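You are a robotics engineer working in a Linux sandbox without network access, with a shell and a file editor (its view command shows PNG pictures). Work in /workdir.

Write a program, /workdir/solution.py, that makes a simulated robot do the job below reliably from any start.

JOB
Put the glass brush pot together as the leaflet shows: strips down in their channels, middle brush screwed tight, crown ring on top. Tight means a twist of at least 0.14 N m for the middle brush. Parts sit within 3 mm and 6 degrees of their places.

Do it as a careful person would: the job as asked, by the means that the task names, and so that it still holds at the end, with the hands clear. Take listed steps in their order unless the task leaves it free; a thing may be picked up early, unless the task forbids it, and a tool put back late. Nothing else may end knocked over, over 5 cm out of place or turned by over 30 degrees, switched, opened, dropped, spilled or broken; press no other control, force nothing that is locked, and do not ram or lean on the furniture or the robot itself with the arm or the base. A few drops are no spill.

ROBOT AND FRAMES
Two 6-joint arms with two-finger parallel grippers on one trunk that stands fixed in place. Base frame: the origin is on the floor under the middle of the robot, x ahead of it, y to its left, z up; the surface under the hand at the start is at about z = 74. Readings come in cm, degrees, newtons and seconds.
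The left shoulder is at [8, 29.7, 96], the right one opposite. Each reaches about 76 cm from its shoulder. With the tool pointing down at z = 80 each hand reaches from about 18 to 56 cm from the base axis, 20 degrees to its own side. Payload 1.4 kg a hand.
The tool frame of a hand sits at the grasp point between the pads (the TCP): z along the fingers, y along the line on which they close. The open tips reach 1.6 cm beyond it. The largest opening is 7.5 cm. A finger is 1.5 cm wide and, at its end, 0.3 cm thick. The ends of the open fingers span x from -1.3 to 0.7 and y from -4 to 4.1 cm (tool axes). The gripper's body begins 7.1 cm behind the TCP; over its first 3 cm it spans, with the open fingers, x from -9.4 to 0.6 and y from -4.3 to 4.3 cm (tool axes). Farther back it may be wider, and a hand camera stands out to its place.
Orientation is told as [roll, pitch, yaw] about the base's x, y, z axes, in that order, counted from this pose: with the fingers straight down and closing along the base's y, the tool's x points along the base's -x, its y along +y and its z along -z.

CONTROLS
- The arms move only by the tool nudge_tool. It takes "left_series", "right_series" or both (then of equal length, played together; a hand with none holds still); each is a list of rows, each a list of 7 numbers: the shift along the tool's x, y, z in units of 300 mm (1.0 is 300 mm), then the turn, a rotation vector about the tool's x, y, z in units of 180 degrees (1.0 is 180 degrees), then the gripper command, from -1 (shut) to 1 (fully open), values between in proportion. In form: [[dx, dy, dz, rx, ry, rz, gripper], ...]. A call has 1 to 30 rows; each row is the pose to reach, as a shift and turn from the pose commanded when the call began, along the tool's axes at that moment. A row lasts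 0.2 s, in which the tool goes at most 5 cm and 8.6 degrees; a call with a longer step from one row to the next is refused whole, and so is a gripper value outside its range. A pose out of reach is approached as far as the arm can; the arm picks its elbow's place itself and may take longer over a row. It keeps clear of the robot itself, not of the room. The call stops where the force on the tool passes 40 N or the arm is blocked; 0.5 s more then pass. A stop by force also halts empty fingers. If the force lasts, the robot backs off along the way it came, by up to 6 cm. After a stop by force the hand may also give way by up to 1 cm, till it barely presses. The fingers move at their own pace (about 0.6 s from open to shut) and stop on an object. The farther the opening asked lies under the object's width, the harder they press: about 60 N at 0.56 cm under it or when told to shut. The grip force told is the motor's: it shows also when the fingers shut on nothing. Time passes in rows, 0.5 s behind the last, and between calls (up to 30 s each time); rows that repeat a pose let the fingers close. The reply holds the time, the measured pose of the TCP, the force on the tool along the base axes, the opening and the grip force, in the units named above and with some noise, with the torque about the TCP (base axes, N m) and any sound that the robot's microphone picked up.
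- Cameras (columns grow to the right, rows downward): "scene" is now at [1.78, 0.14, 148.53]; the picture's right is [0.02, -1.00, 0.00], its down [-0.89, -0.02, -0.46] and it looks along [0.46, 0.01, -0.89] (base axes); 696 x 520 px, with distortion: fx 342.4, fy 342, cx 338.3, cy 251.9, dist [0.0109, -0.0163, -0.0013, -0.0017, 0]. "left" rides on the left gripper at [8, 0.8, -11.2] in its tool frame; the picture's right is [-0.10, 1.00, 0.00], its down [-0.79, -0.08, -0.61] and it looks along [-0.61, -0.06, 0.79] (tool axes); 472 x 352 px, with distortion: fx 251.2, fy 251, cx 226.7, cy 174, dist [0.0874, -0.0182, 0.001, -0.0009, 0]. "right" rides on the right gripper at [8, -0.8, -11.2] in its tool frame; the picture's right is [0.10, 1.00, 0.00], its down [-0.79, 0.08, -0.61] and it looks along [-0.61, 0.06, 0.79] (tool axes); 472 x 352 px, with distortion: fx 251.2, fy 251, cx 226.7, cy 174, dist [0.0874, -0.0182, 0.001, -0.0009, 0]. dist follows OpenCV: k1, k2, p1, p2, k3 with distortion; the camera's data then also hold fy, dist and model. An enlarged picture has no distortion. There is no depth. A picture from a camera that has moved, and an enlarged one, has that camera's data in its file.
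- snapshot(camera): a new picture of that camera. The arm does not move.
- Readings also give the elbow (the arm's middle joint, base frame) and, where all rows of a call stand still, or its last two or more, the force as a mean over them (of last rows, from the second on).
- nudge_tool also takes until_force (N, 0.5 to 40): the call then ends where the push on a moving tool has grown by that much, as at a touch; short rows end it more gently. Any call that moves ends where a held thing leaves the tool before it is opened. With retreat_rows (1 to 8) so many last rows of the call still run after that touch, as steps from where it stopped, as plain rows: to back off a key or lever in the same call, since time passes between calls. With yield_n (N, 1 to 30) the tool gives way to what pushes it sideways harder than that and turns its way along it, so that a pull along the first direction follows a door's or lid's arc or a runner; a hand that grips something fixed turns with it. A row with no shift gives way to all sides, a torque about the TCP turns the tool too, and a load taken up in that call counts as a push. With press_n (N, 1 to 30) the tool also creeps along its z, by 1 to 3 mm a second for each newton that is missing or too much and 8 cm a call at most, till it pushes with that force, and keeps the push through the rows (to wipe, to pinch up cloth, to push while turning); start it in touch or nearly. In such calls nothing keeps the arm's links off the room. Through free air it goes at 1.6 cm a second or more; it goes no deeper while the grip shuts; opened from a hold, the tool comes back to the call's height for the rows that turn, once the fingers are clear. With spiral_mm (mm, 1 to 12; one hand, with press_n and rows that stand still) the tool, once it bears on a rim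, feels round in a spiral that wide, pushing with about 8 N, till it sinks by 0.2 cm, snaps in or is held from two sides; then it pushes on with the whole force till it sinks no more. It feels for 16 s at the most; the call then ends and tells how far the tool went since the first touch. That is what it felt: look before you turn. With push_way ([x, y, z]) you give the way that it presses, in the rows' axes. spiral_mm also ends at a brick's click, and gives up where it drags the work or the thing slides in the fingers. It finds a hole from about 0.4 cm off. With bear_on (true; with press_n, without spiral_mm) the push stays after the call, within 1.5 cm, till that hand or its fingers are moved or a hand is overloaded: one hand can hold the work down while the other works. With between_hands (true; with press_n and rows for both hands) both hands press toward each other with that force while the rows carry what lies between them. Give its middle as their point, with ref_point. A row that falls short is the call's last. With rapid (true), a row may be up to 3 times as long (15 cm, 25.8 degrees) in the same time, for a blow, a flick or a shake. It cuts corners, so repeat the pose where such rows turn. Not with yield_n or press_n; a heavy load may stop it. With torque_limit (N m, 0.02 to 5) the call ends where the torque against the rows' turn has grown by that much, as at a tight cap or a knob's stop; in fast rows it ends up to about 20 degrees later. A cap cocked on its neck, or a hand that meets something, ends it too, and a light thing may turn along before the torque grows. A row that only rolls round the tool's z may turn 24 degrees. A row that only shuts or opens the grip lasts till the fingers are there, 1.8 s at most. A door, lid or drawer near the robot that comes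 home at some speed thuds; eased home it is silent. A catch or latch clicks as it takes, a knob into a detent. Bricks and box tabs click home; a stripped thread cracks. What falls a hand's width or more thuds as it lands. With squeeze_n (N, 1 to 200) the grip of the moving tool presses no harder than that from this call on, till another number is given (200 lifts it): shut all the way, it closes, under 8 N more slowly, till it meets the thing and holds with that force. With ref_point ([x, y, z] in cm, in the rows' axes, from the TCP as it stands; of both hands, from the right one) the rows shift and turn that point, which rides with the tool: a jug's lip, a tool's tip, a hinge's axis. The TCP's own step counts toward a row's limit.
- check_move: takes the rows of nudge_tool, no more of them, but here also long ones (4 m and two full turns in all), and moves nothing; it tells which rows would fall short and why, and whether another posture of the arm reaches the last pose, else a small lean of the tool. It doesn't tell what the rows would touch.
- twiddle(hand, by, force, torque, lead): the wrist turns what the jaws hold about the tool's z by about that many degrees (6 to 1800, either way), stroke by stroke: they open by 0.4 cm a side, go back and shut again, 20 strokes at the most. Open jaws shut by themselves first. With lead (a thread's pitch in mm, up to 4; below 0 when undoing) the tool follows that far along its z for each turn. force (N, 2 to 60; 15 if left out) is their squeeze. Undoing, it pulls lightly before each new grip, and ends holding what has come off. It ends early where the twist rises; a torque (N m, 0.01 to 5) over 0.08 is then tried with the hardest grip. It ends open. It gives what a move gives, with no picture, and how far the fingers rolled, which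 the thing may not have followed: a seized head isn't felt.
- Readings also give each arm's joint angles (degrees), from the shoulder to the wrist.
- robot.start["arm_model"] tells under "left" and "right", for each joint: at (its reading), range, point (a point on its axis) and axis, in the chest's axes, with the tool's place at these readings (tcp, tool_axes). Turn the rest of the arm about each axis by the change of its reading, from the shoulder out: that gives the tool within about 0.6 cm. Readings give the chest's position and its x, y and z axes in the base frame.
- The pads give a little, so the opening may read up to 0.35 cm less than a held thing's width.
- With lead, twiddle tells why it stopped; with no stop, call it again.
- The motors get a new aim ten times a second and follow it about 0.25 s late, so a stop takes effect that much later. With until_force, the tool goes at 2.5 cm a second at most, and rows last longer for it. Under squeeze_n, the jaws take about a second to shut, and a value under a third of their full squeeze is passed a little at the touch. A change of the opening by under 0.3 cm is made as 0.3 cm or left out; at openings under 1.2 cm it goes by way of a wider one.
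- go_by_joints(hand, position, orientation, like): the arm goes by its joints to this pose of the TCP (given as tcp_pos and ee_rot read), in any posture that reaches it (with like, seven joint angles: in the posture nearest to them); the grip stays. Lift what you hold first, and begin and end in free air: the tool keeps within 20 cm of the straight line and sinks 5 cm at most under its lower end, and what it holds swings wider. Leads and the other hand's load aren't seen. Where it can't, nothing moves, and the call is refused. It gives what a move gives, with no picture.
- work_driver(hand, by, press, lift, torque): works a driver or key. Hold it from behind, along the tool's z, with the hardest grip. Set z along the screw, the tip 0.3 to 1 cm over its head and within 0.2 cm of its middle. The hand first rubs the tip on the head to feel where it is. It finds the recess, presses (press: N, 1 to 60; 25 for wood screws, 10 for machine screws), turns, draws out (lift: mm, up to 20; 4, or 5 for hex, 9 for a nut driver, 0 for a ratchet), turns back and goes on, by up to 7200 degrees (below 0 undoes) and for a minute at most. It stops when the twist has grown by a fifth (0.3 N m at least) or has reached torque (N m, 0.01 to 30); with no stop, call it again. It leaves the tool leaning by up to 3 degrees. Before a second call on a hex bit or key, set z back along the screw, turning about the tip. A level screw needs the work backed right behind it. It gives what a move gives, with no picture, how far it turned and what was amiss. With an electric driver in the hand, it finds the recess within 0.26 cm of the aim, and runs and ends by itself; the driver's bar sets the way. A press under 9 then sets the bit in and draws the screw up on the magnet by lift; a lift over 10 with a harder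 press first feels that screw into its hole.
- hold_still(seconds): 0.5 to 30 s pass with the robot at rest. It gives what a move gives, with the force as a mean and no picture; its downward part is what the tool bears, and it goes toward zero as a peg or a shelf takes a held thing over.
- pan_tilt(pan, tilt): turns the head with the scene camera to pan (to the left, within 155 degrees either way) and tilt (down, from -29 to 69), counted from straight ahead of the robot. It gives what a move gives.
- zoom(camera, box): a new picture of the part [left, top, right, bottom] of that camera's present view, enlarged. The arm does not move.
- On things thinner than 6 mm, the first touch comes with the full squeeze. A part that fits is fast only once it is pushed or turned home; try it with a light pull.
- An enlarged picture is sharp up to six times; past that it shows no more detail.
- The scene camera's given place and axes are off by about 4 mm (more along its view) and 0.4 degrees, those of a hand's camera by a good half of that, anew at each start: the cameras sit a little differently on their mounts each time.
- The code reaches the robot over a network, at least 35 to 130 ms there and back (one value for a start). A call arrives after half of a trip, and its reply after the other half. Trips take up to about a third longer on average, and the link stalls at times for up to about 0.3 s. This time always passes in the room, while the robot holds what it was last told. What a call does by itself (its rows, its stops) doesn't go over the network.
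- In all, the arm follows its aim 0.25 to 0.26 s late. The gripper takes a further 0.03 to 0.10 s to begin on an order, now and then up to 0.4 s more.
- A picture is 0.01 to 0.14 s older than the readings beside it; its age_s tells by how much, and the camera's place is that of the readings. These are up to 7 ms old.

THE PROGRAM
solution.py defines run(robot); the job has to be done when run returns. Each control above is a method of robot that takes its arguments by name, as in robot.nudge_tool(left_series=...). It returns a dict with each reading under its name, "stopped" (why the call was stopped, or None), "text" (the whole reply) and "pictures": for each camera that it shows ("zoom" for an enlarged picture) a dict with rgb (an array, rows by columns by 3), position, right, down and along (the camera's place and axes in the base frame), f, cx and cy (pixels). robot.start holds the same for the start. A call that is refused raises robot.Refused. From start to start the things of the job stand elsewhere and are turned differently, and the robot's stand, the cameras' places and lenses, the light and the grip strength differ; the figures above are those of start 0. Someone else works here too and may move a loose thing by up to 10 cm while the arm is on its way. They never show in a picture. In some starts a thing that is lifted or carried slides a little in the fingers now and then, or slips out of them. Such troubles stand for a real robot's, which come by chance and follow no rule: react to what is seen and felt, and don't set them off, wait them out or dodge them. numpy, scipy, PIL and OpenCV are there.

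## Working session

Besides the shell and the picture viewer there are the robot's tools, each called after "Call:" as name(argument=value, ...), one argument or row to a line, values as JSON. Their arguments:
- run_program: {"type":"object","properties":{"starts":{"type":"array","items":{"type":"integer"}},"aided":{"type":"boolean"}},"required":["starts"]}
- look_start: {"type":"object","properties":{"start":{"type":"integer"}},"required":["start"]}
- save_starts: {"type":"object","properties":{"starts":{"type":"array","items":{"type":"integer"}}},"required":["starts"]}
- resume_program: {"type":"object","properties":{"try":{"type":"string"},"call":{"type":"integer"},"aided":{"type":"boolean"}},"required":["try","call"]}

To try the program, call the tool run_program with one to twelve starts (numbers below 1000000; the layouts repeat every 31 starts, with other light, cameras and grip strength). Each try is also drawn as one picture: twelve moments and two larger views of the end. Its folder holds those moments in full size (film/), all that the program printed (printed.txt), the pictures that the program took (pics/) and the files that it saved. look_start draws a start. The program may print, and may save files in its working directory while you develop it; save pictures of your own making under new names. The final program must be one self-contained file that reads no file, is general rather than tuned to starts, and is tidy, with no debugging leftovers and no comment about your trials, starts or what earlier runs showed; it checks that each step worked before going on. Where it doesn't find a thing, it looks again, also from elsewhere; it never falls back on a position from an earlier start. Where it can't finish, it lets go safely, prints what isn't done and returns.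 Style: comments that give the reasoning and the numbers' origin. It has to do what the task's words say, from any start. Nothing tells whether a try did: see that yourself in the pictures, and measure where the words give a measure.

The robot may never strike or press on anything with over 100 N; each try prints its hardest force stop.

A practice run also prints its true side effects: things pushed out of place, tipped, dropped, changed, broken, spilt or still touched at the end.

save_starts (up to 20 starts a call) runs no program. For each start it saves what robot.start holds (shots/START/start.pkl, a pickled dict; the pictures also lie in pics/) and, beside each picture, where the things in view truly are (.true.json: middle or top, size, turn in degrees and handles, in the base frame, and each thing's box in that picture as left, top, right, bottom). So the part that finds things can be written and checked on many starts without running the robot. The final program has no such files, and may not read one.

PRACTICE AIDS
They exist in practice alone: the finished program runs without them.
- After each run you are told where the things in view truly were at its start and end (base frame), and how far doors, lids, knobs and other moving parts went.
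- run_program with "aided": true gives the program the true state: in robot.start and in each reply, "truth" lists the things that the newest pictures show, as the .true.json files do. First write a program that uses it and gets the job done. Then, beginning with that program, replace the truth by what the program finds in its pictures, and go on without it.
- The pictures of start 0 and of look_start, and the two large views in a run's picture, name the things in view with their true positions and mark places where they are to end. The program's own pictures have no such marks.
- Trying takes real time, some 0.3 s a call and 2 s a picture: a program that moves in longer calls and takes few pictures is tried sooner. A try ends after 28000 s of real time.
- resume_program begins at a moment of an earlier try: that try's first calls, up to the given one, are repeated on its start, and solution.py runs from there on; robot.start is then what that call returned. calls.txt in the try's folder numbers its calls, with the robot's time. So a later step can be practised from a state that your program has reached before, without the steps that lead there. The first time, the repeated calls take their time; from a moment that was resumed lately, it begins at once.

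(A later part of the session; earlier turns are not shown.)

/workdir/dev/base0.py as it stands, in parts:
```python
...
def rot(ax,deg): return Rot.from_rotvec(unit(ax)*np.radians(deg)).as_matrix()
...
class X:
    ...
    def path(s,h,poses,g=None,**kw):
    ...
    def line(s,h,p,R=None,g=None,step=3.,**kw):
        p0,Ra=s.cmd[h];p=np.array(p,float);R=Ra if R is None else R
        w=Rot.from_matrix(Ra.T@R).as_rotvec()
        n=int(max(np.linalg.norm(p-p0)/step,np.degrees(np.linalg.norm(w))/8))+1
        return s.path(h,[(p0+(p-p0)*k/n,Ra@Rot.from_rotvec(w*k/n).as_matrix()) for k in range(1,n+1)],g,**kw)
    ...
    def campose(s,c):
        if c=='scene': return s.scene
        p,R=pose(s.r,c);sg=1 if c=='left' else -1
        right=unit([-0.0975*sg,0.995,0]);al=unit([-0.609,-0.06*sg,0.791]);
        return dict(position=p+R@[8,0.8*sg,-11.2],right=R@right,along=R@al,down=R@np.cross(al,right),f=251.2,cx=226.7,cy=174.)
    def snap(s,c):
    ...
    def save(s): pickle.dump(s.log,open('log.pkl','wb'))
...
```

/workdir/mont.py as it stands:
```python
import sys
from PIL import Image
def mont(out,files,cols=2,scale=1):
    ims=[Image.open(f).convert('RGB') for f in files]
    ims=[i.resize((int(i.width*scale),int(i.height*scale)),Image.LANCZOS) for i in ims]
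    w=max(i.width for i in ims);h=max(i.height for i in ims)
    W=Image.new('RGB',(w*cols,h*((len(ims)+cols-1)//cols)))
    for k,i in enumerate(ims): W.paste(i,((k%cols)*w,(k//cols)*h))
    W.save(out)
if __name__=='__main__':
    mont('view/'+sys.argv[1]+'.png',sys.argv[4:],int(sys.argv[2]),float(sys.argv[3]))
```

```bash
cd /workdir; R=runs/006_start0; ls $R; ls $R/pics | grep png | tr '\n' ' '; head -40 $R/printed.txt; P=$R/pics; Z=($(ls $P/*zoom.png)); python3 mont.py a 2 1 ${Z[@]:0:6}; python3 mont.py b 2 1 ${Z[@]:6:3};
```

```text
calls.txt
film
film.png
log.pkl
pics
printed.txt
solution.py
000_left.png 000_right.png 000_scene.png 005_scene.png 006_zoom.png 007_zoom.png 008_zoom.png 009_zoom.png 010_zoom.png 011_zoom.png 012_zoom.png 013_zoom.png 014_zoom.png 016_zoom.png 019_zoom.png 022_zoom.png 024_zoom.png 027_zoom.png 030_zoom.png 031_left.png 033_left.png 034_zoom.png 035_zoom.png 036_zoom.png 039_left.png 040_zoom.png 041_zoom.png 042_zoom.png 044_left.png 045_zoom.png 046_zoom.png 047_zoom.png (array([ 0.04, -0.01, -0.07]), array([-0.14,  0.25, -0.23]))
(array([-0.01,  0.04, -0.09]), array([-0.02,  0.27, -0.02]))
[ -48.18    2.13   34.94 -127.07   48.18    0.  ]
(array([-0.06,  0.17,  0.23]), array([-0.18,  0.09, -0.3 ]))
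[ -52.73   13.85   32.62 -136.48   52.73  -90.  ]
(array([0.03, 0.14, 0.02]), array([-0.1, -0.1, -0.2]))
[ -42.64    0.65   47.92 -138.57   42.64   90.  ]
(array([ 0.11, -0.07, -0.11]), array([0.2, 0.3, 0.1]))
[-43.01   8.16  -0.27 -59.6   36.21  25.01]
(array([0.08, 0.18, 0.  ]), array([-0.15, -0.  ,  0.44]))
[-50.08  12.28   2.69 -62.99  41.62 -59.14]
(array([-0.09,  0.03,  0.15]), array([-0.3,  0. , -0.2]))
[-39.95  -2.17  19.6  -70.45  33.78 112.72]
(array([-0.02, -0.03, -0.19]), array([ 0.4,  0.1, -0.2]))
[41.77  1.57 95.22] None
[39.24  3.69 96.77] [-37.85  35.93 -30.87 -15.33  -0.38   3.49]
(array([-0.09,  0.01,  0.08]), array([-0.37, -0.2 ,  0.17]))
[36.79  5.74 95.37] [-37.33  10.25  11.18 -49.68  -1.26   3.25]
(array([-0.03, -0.21, -0.02]), array([0.14, 0.06, 0.19]))
[32.71  9.17 92.48] [-35.94 -16.37  55.91 -92.74  -3.24   3.17]
(array([-0.02, -0.15,  0.07]), array([ 0.13, -0.07, -0.02]))
0 0.1 [-0.13  0.05  0.06] [-0.35  0.36  0.21] [-3.2, 2.1, -0.4]
0 0.1 [-0.14  0.03  0.03] [-0.29  0.45  0.21] [-0.6, 1.2, -2.1]
0 0.1 [-0.07  0.01  0.  ] [-0.24  0.41  0.18] [-1.7, 1.1, -1.3]
0 0.1 [-0.13  0.06  0.  ] [-0.18  0.37  0.15] [-1.8, 1.2, -1.4]
0 0.1 [-0.1   0.02 -0.03] [-0.12  0.33  0.22] [-4.7, 2.2, -1.7]
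0 -0.1 [-0.08 -0.04 -0.02] [-0.12  0.33  0.12] [3.0, -1.9, 1.3]
0 -0.1 [-0.01 -0.08 -0.02] [-0.12  0.33  0.02] [1.6, 0.1, 0.0]
0 -0.1 [ 0.03 -0.01 -0.07] [-0.    0.12 -0.07] [4.6, -2.7, 3.4]
0 -0.1 [ 0.02  0.06 -0.11] [0.06 0.2  0.03] [1.4, -0.2, 0.0]
0 -0.1 [-0.    0.01 -0.12] [ 0.11  0.16 -0.  ] [-1.2, 1.6, -1.2]
0 -0.1 [ 0.05  0.09 -0.18] [ 0.11  0.16 -0.  ] [2.9, -1.4, 1.4]
0 -0.1 [ 0.03 -0.03 -0.05] [ 0.06  0.08 -0.1 ] [1.6, -0.6, 1.2]
0 -0.1 [ 0.    0.06 -0.07] [ 0.06  0.08 -0.1 ] [0.2, 0.4, -1.9]
0 0.3 [-0.14  0.14 -0.06] [-0.  0. -0.] [-1.6, 1.5, -0.9]
0 0.3 [-0.11  0.14 -0.1 ] [0.12 0.04 0.17] [-5.1, 3.1, -4.2]
0 0.3 [-0.12  0.08  0.  ] [ 0.   -0.12  0.17] [-1.7, 1.6, -1.3]
1 0.1 [-0.07  0.07  0.02] [ 0.   -0.12  0.17] [-1.0, 0.1, -0.2]
1 0.1 [-0.07 -0.03  0.02] [ 0.   -0.12  0.17] [-1.0, -1.2, -0.6]
1 0.1 [ 0.   -0.04  0.03] [ 0.   -0.12  0.17] [-0.5, -0.5, -1.0]
```

View /workdir/view/a.png

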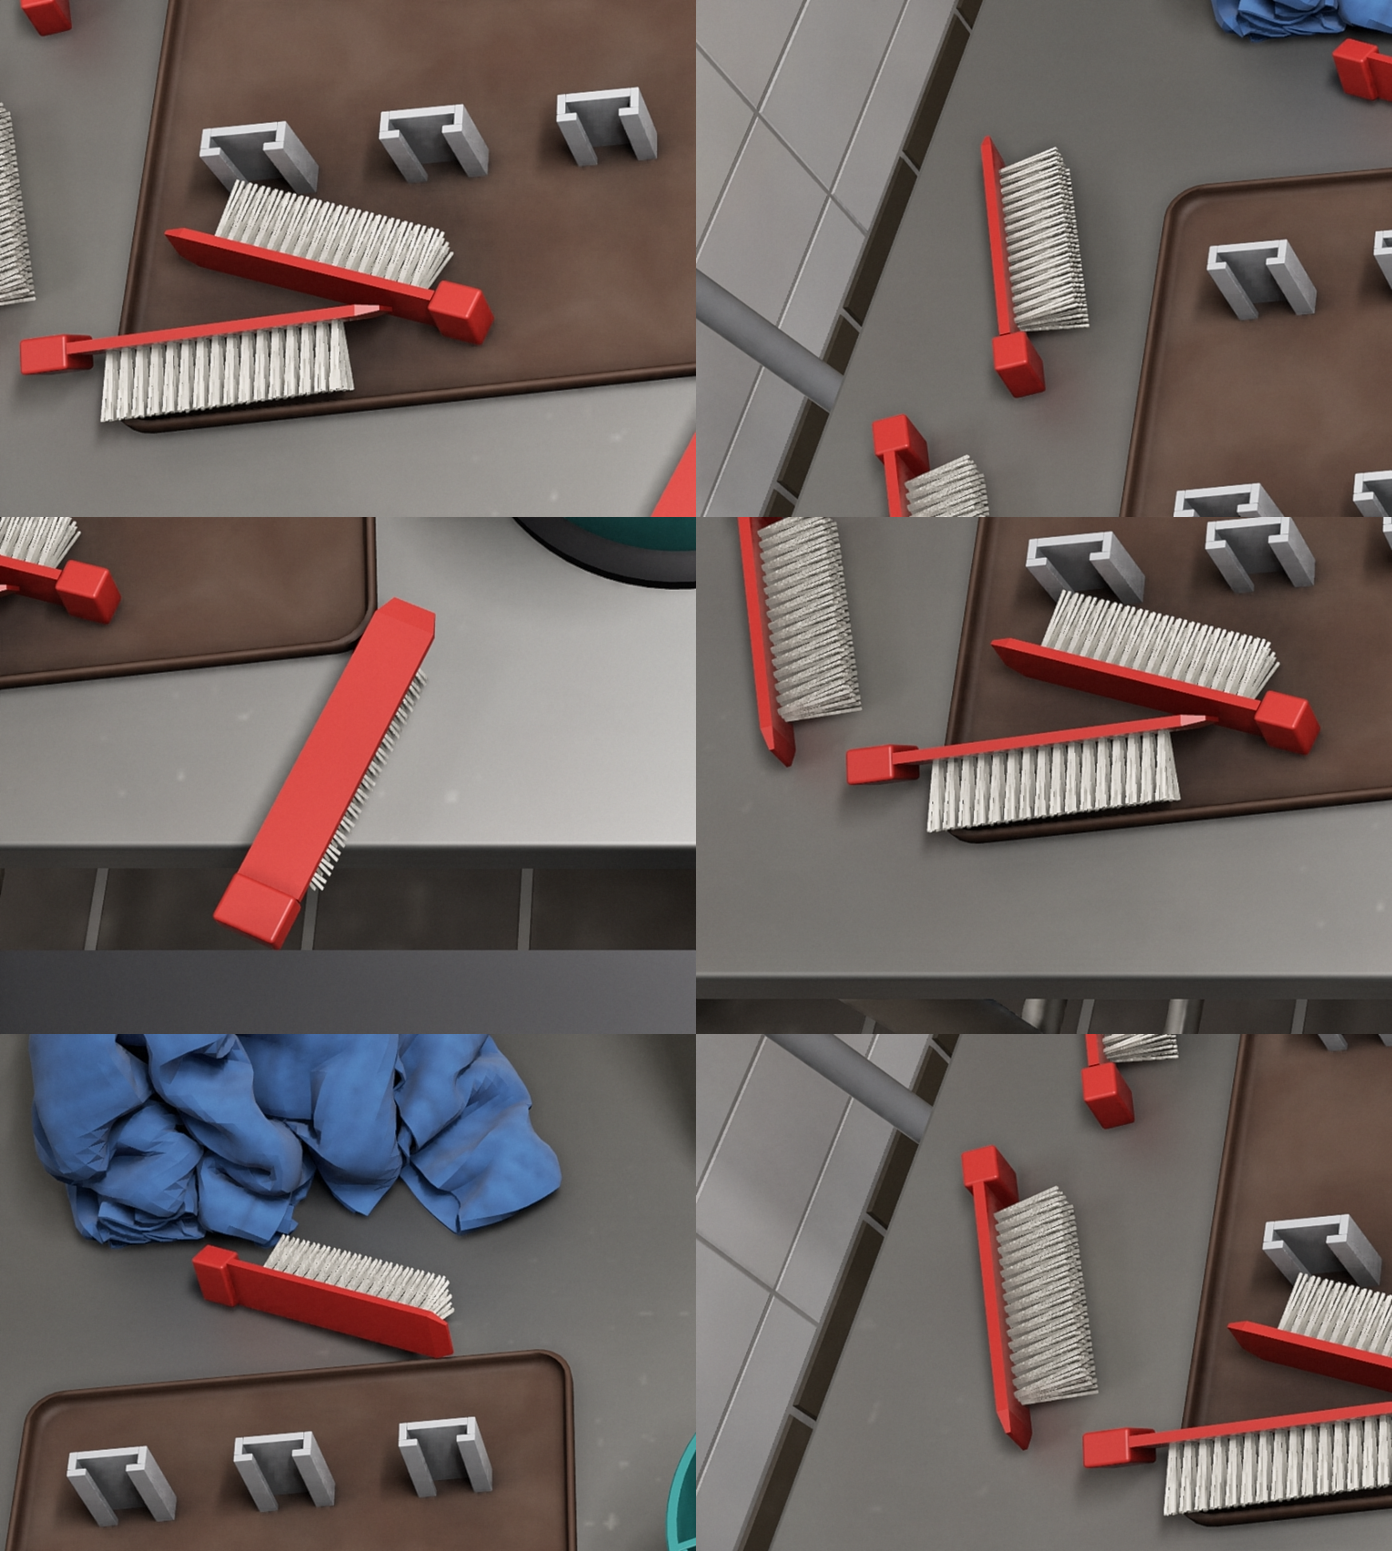

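```bash
cd /workdir; P=runs/006_start0/pics; python3 mont.py a 2 1 $P/016_zoom.png $P/019_zoom.png $P/022_zoom.png $P/024_zoom.png $P/027_zoom.png $P/030_zoom.png; python3 mont.py b 4 1 $P/03[3-9]*.png $P/04*.png
```

```text
(no output)
```

View /workdir/view/a.png

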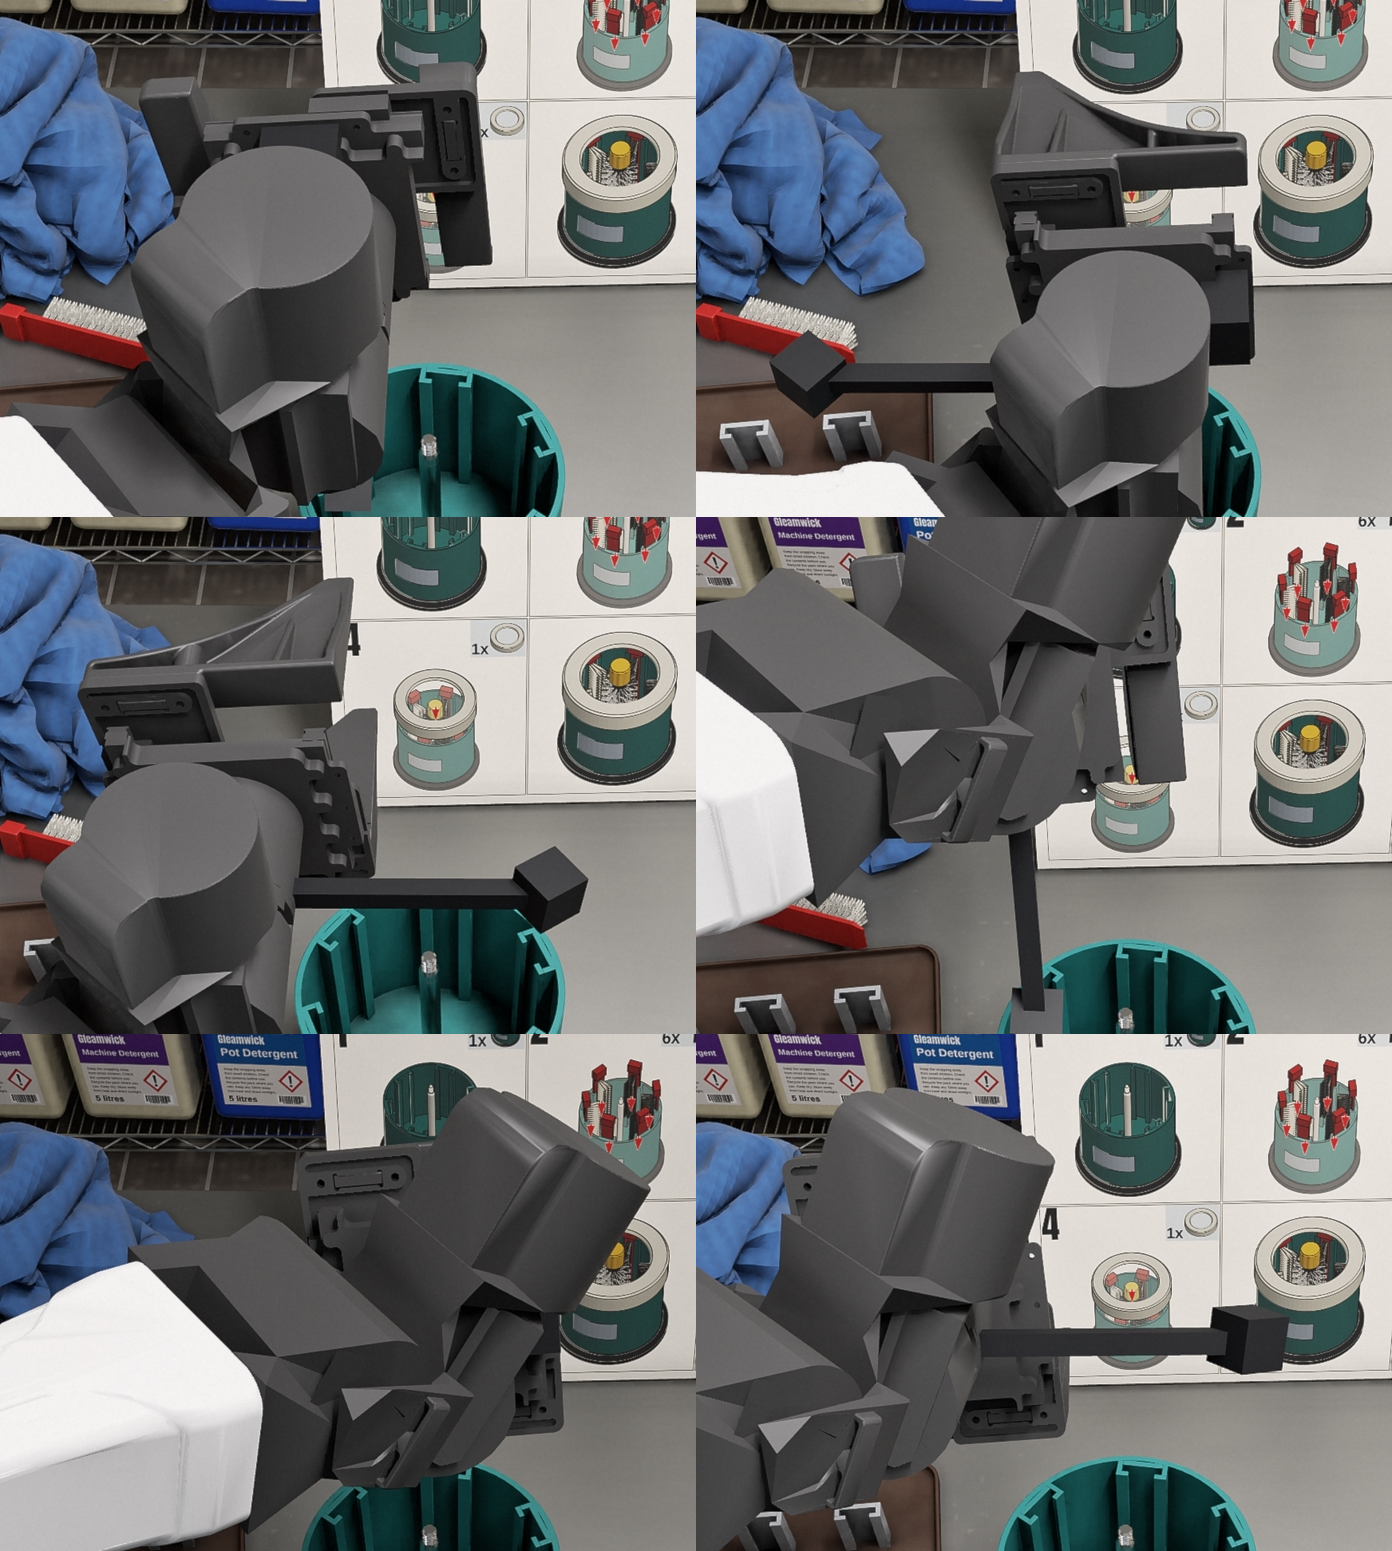

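View /workdir/view/b.png

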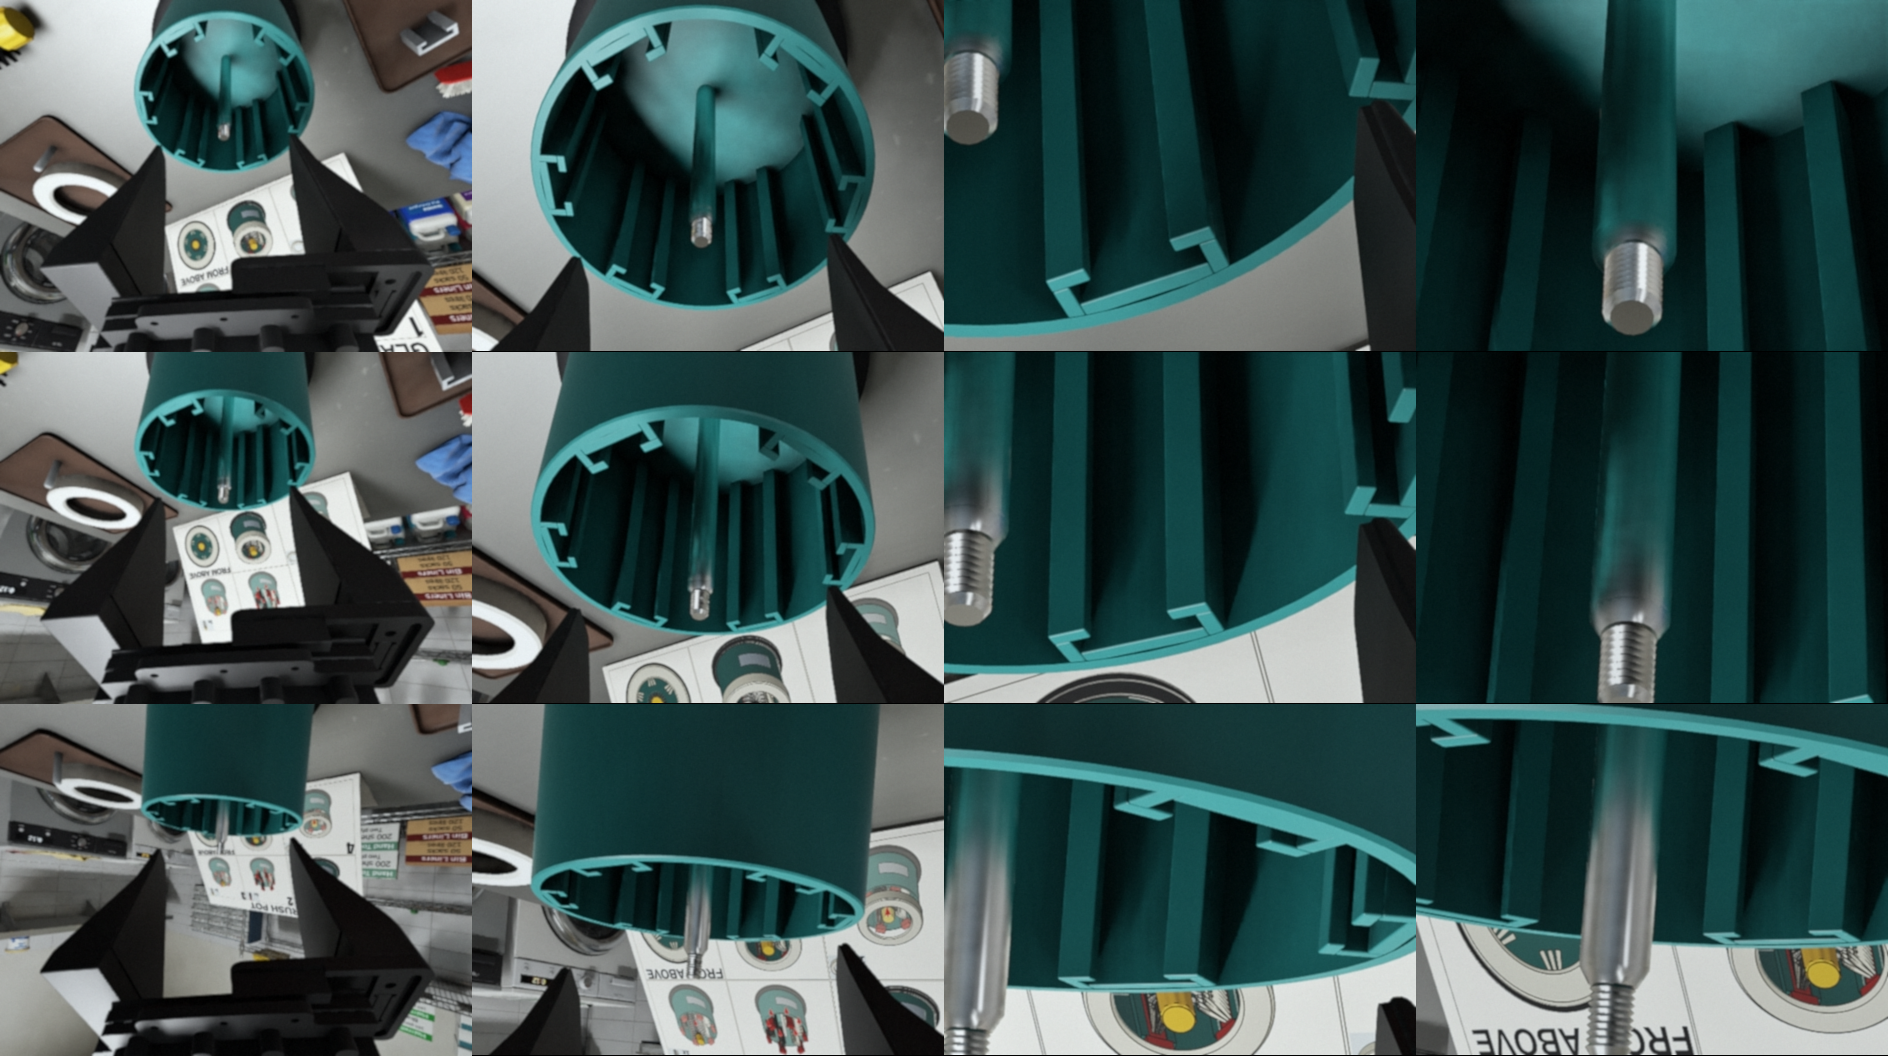

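```bash
cd /workdir; cat > dev/tools.py <<'E'
import sys; sys.path.insert(0,'/workdir/dev')
from base0 import *
from PIL import Image
from scipy.optimize import least_squares
from scipy.ndimage import map_coordinates
def load(run):
    import glob
    return pickle.load(open(glob.glob(f'/workdir/runs/{run:03d}_*')[0]+'/log.pkl','rb'))
class Cam:
    def __init__(s,p):
        s.p=np.array(p['position'],float);s.R=np.array([p['right'],p['down'],p['along']],float);s.f=p['f'];s.c=np.array([p['cx'],p['cy']]);s.rgb=p['rgb']
        u,_,vt=np.linalg.svd(s.R);s.R=u@vt
    def proj(s,P):
        d=(np.asarray(P)-s.p)@s.R.T;return d[...,:2]/d[...,2:]*s.f+s.c
    def ray(s,uv):
        uv=np.asarray(uv,float);d=np.concatenate([(uv-s.c)/s.f,np.ones(uv.shape[:-1]+(1,))],-1)@s.R;return d/np.linalg.norm(d,axis=-1,keepdims=True)
    def onz(s,uv,z):
        d=s.ray(uv);return s.p+d*((z-s.p[2])/d[...,2:])
def show(name,ims,cols=2,scale=1):
    ims=[cv2.resize(np.ascontiguousarray(i),None,fx=scale,fy=scale,interpolation=cv2.INTER_CUBIC) if scale!=1 else i for i in ims]
    w=max(i.shape[1] for i in ims);h=max(i.shape[0] for i in ims)
    W=np.zeros((h*((len(ims)+cols-1)//cols),w*cols,3),np.uint8)
    for k,i in enumerate(ims):
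        if i.ndim==2: i=np.dstack([i]*3)
        W[(k//cols)*h:(k//cols)*h+i.shape[0],(k%cols)*w:(k%cols)*w+i.shape[1]]=i
    Image.fromarray(W).save(f'/workdir/view/{name}.png')
def rectify(cam,o,ex,ey,xr,yr,ppc,grid=1):
    xs=np.arange(xr[0],xr[1],1/ppc);ys=np.arange(yr[1],yr[0],-1/ppc)
    P=np.array(o)+xs[None,:,None]*np.array(ex)+ys[:,None,None]*np.array(ey)
    uv=cam.proj(P).astype(np.float32);im=cv2.remap(cam.rgb,uv[...,0],uv[...,1],cv2.INTER_CUBIC)
    if grid:
        o2=im.copy()
        for x in np.arange(np.ceil(xr[0]/grid)*grid,xr[1],grid):
            u=int(round((x-xr[0])*ppc));cv2.line(o2,(u,0),(u,im.shape[0]),(255,255,0),1);cv2.putText(im,f'{x:g}',(u+2,12),0,.4,(255,255,0))
        for y in np.arange(np.ceil(yr[0]/grid)*grid,yr[1],grid):
            v=int(round((yr[1]-y)*ppc));cv2.line(o2,(0,v),(im.shape[1],v),(255,255,0),1);cv2.putText(im,f'{y:g}',(2,v-2),0,.4,(255,255,0))
        im=cv2.addWeighted(im,.7,o2,.3,0)
    return im
E
cat > t.py <<'E'
from dev.tools import *
L=load(6)
for i,l in enumerate(L): print(i,l['cam'],l['pic']['f'],l['pic']['cx'],l['pic']['cy'],l['pic']['rgb'].shape)
c=Cam(L[9]['pic'])
im=cv2.resize(c.rgb,None,fx=2,fy=2,interpolation=cv2.INTER_CUBIC)
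def circ(r,z,col):
    t=np.linspace(0,2*np.pi,90);P=np.c_[41.4+r*np.cos(t),1.9+r*np.sin(t),0*t+z]
    for u in c.proj(P)*2+.5: cv2.circle(im,tuple(u.round().astype(int)),1,col,-1)
circ(8.8,74,(255,0,0));circ(7.7,86.2,(255,255,0));circ(.4,90.3,(255,0,0))
show('a',[im],1)
show('b',[L[7]['pic']['rgb'],L[8]['pic']['rgb']])
E
python3 t.py
```

```text
0 scene 342.4 338.3 251.9 (520, 696, 3)
1 scene 2033.6 1107.1 -42.2 (517, 696, 3)
2 scene 2035.6 1385.7 319.6 (517, 696, 3)
3 scene 2031.5 733.9 -279.7 (517, 696, 3)
4 scene 2033.6 1237.5 -149.1 (517, 696, 3)
5 scene 2035.6 941.8 492.1 (517, 696, 3)
6 scene 2035.6 1474.8 16.5 (517, 696, 3)
7 scene 2029.5 -475.1 283.9 (517, 696, 3)
8 scene 2027.4 -237.6 -255.8 (517, 696, 3)
9 scene 1668.4 392.8 209.1 (517, 696, 3)
10 scene 1275.5 467.5 479.4 (517, 696, 3)
11 scene 1275.5 467.5 479.4 (517, 696, 3)
12 scene 1275.5 467.5 479.4 (517, 696, 3)
13 scene 1231.1 466.7 534.4 (517, 696, 3)
14 scene 1231.1 466.7 534.4 (517, 696, 3)
15 scene 1231.1 466.7 534.4 (517, 696, 3)
16 left 251.2 226.7 174.0 (352, 472, 3)
17 left 251.2 226.7 174.0 (352, 472, 3)
18 left 487.6 235.0 312.4 (351, 472, 3)
19 left 1497.8 41.6 344.6 (351, 472, 3)
20 left 1512.1 234.0 536.8 (351, 472, 3)
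21 left 251.2 226.7 174.0 (352, 472, 3)
22 left 485.7 234.1 311.8 (351, 472, 3)
23 left 1501.9 41.1 410.3 (351, 472, 3)
24 left 1505.4 231.2 502.8 (351, 472, 3)
25 left 251.2 226.7 174.0 (352, 472, 3)
26 left 524.2 235.1 324.2 (351, 472, 3)
27 left 1509.9 57.9 539.0 (351, 472, 3)
28 left 1505.4 231.2 494.0 (351, 472, 3)
```

View /workdir/view/a.png

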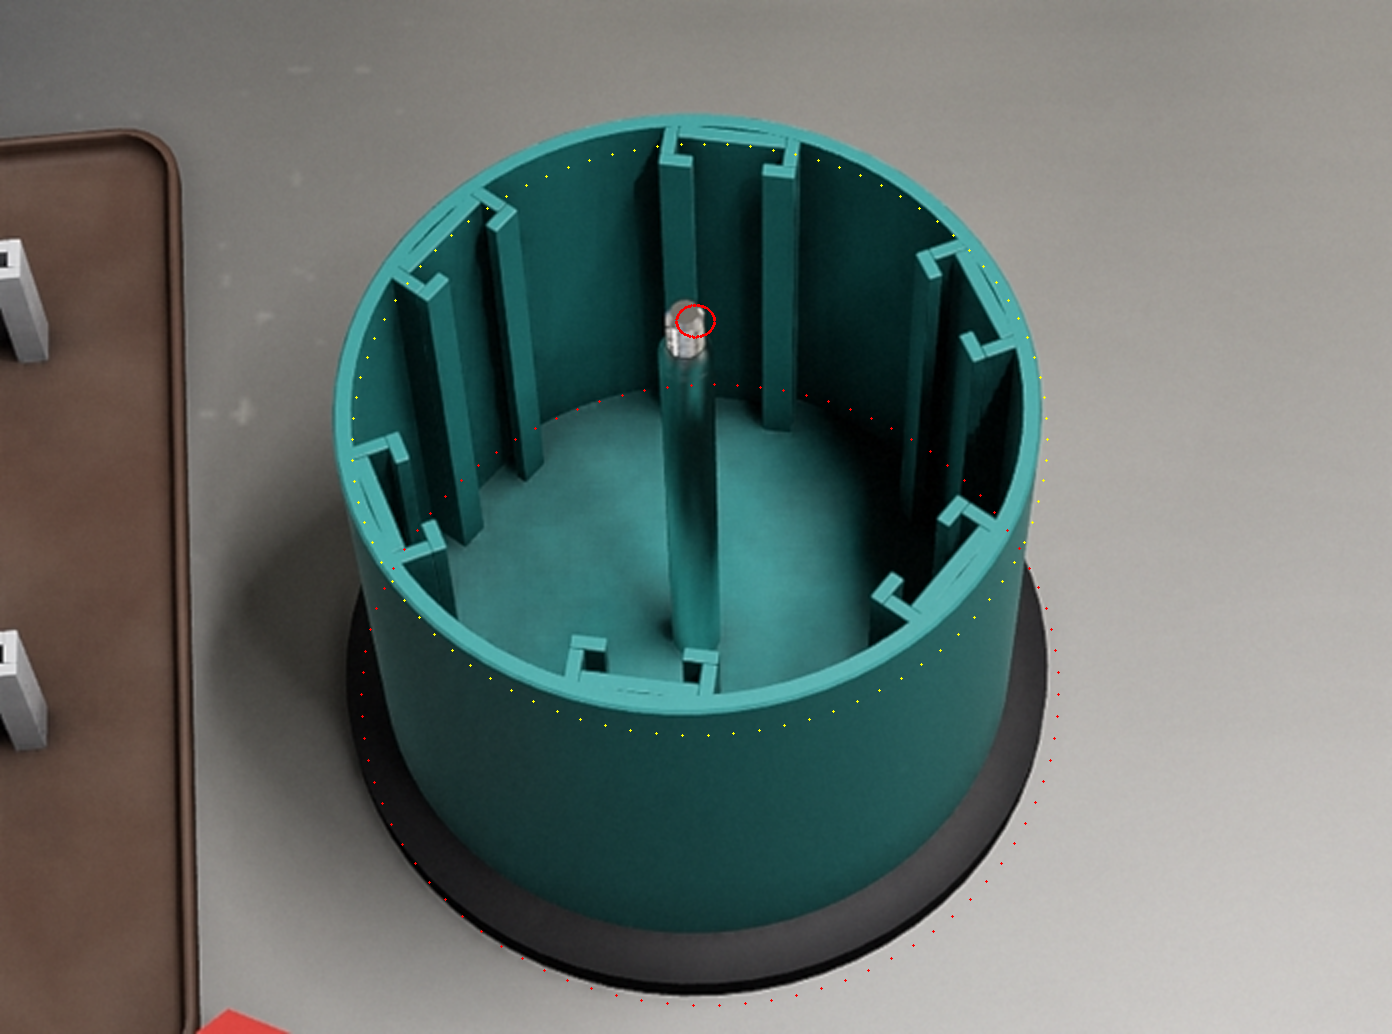

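View /workdir/view/b.png

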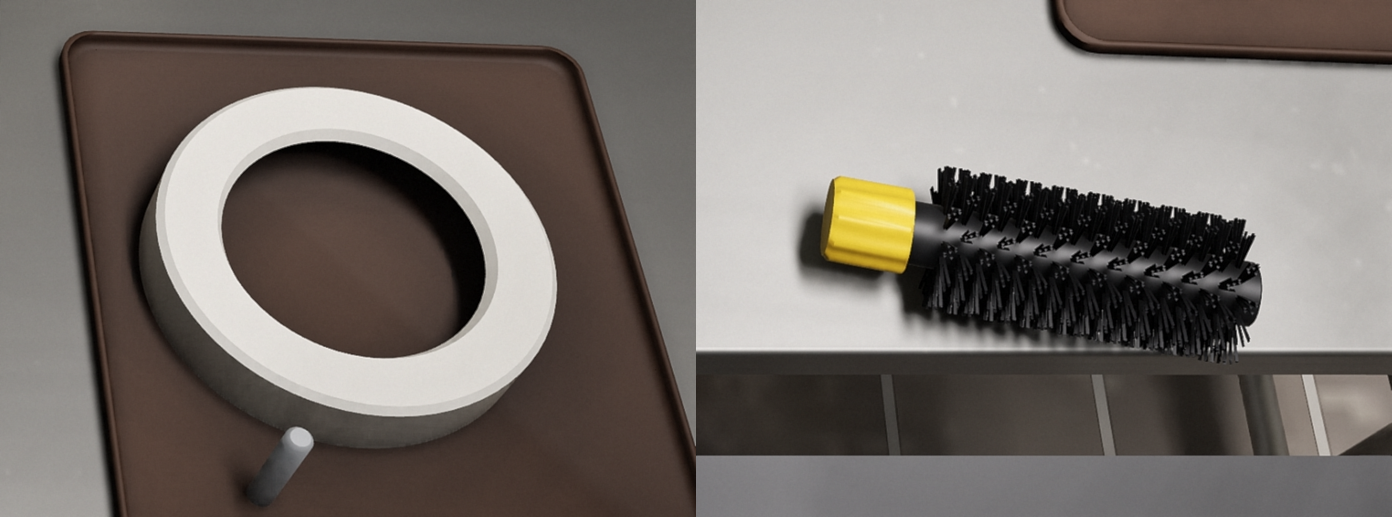

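```bash
cd /workdir; cat > t.py <<'E'
from dev.tools import *
L=load(6)
c=Cam(L[9]['pic'])
ex=np.array([np.cos(np.radians(-7)),np.sin(np.radians(-7)),0]);ey=np.cross([0,0,1],ex)
show('a',[rectify(c,[41.55,2.12,86.7],ex,ey,(-8.5,8.5),(-8.5,8.5),70)],1)
E
python3 t.py
```

```text
(no output)
```

View /workdir/view/a.png

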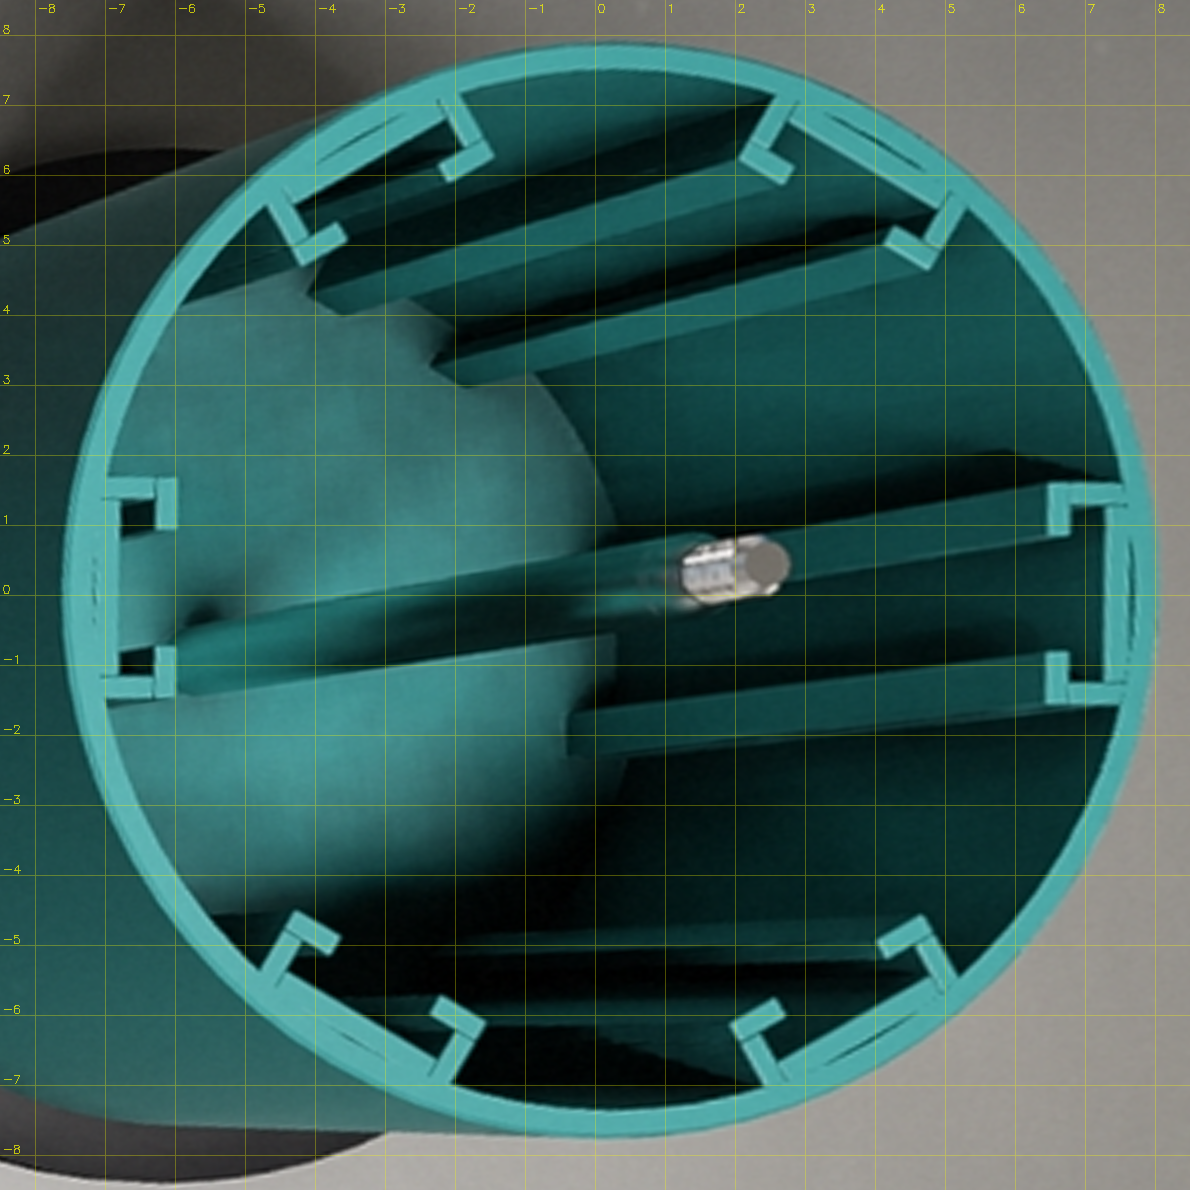

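```bash
cd /workdir; cat > dev/fit0.py <<'E'
from dev.tools import *
from scipy.spatial import ConvexHull
def T(R,p): M=np.eye(4);M[:3,:3]=R;M[:3,3]=p;return M
def app(M,P): return P@M[:3,:3].T+M[:3,3]
def twist(x): return T(Rot.from_rotvec(x[3:6]).as_matrix(),x[:3])
def steps(feat,uv,n,reach):
    s=np.arange(-reach-2,reach+2.01,.5)
    t=n[:,::-1]*[-1,1]
    pr=0
    for k in (-1,0,1):
        q=uv[:,None]+s[None,:,None]*n[:,None]+k*t[:,None]
        pr=pr+cv2.remap(feat,q[...,0].astype(np.float32),q[...,1].astype(np.float32),cv2.INTER_LINEAR,borderValue=np.nan)/3
    g=np.nan_to_num(pr[:,:-4]-pr[:,4:]);s=s[2:-2]
    w=g*np.exp(-.5*(s/(reach*1.))**2)
    i=np.clip(w.argmax(1),1,len(s)-2);r=np.arange(len(i))
    a,b,c=g[r,i-1],g[r,i],g[r,i+1]
    d=np.clip(.5*(a-c)/np.minimum(a-2*b+c,-1e-6),-1,1)
    return s[i]+.5*d,b
def pot_edges(s):
    Ro,Ri,back,lip,lt,hw,ow,op=s
    P=[];N=[]
    for k in range(6):
        Rz=rot([0,0,1],60*k)
        def add(a,b,n,m):
            for t in np.linspace(0,1,m): P.append(Rz@[*(np.array(a)*(1-t)+np.array(b)*t),0]);N.append(Rz@[*n,0])
        for d in np.linspace(0,60,10,endpoint=False): e=rot([0,0,1],d+60*k)[:,0];P.append(e*Ro);N.append(e)
        for d in np.linspace(15,45,8): e=rot([0,0,1],d+60*k)[:,0];P.append(e*Ri);N.append(-e)
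        add((back,-1.05),(back,1.05),(-1,0),6)
        for g in (1,-1):
            add((lt,g*.98),(lt,g*1.42),(-1,0),3);add((lip,g*.95),(lip,g*1.12),(1,0),2)
            add((6.68,g*hw),(6.9,g*hw),(0,-g),2);add((6.35,g*ow),(7.05,g*ow),(0,g),3);add((6.37,g*op),(6.37,g*op),(0,-g),1)
    return np.array(P),np.array(N)
def match(cam,feat,M,P,N,reach):
    W=app(M,P);uv=cam.proj(W);Tn=np.cross(N,[0,0,1.])@M[:3,:3].T
    t=cam.proj(W+Tn*.01)-uv;n=t[:,::-1]*[-1,1];n/=np.linalg.norm(n,axis=1,keepdims=True)
    o=cam.proj(W+N@M[:3,:3].T*.01)-uv;n*=np.sign((n*o).sum(1))[:,None]
    d,g=steps(feat,uv,n,reach)
    return uv+n*d[:,None],n,g
def topfeat(cam,col):
    return -np.linalg.norm(cv2.GaussianBlur(cam.rgb.astype(np.float32),(0,0),.7)-np.float32(col),axis=2)
def overlay(cam,pts,col=(255,255,0),scale=2,im=None):
    if im is None: im=cv2.resize(cam.rgb,None,fx=scale,fy=scale,interpolation=cv2.INTER_CUBIC)
    for u in (pts+.5)*scale-.5: cv2.circle(im,tuple(np.round(u*16).astype(int)),16,col,-1,cv2.LINE_AA,4)
    return im
E
cat > t.py <<'E'
from dev.fit0 import *
L=load(6)
s0=np.array([7.8,7.4,7.05,6.52,6.22,1.27,1.57,.83])
out=[]
for i in (9,18,22,26):
    c=Cam(L[i]['pic']);M=T(rot([0,0,1],-7),[41.4,1.9,86.7]);s=s0.copy()
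    f=c.rgb.astype(np.float32);teal=(f[...,1]+f[...,2])/2-f[...,0]
    col=np.median(f[(teal>60)&(f[...,1]>np.percentile(f[...,1][teal>60],70))],0);feat=topfeat(c,col)
    P,N=pot_edges(s)
    # coarse shift
    mid=np.concatenate([P[:10]*0+0,(P-N*.12)])[10:]
    fb=cv2.GaussianBlur(feat,(0,0),2);best=(-1e9,)
    for dz in np.arange(-1.5,1.6,.5):
        M2=M.copy();M2[:3,3]+=c.R[2]*dz;uv=c.proj(app(M2,mid))
        for du in range(-50,51,2):
            for dv in range(-50,51,2):
                q=np.clip((uv+[du,dv]).round().astype(int),0,[fb.shape[1]-1,fb.shape[0]-1]);v=fb[q[:,1],q[:,0]].mean()
                if v>best[0]: best=(v,du,dv,M2)
    M=best[3];z=(M[:3,3]-c.p)@c.R[2];Mt=T(np.eye(3),c.p);M=Mt@T(Rot.from_rotvec((-best[2]*c.R[0]+best[1]*c.R[1])/c.f).as_matrix(),np.zeros(3))@np.linalg.inv(Mt)@M
    for reach in (8,6,4,3,2,2,2):
        P,N=pot_edges(s);tg,n,g=match(c,feat,M,P,N,reach);k=g>12
        free=reach<=2
        def res(x):
            ss=s.copy()
            if free: ss[1:]+=x[6:]
            return np.r_[(((c.proj(app(M@twist(x),pot_edges(ss)[0] if free else P))-tg)*n).sum(1))[k],x[6:]*.1]
        o=least_squares(res,np.zeros(13 if free else 6),loss='cauchy',f_scale=reach/4)
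        M=M@twist(o.x)
        if free: s[1:]+=o.x[6:]
    print(i,col,s.round(3).tolist(),M[:3,3],Rot.from_matrix(M[:3,:3]).as_euler('xyz',degrees=True),np.median(abs(o.fun)),k.mean())
    Mt=T(rot([0,0,1],-7),[41.4,1.9,86.7]);E=Mt@np.linalg.inv(M)
    print(' cam err',app(E,c.p)-c.p,Rot.from_matrix(E[:3,:3]).as_rotvec(degrees=True))
    out.append(overlay(c,c.proj(app(M,pot_edges(s)[0])),(255,0,0)))
show('a',out[1:3],2)
E
python3 t.py
```

```text
9 [ 86. 174. 172.] [7.8, 7.395, 7.004, 6.511, 6.183, 1.256, 1.584, 0.816] [41.65  2.15 86.92] [ 0.27 -0.04 -7.39] 0.1349989141641973 1.0
 cam err [-0.15 -0.24 -0.16] [-0.26  0.08  0.39]
18 [103. 175. 176.] [7.8, 7.438, 6.977, 6.457, 6.136, 1.328, 1.653, 0.826] [41.88  1.66 88.55] [-18.58 -11.57 -12.36] 0.37734599252606216 0.34782608695652173
 cam err [ 1.76 -7.82  1.08] [20.19  8.2   7.17]
22 [ 91. 172. 174.] [7.8, 7.364, 6.972, 6.505, 6.153, 1.242, 1.598, 0.797] [41.72  1.3  87.38] [  1.39  -2.24 -13.05] 0.2012679227001784 0.9094202898550725
 cam err [-0.93 -0.71 -0.25] [-0.98  2.44  6.03]
26 [ 86. 168. 169.] [7.8, 7.458, 6.897, 6.594, 6.34, 1.345, 1.453, 0.299] [39.49  0.39 88.06] [-2.44 -1.92 -9.39] 1.1004864060403823 0.4492753623188406
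 cam err [ 1.33  0.51 -0.08] [2.69 1.55 2.43]
```

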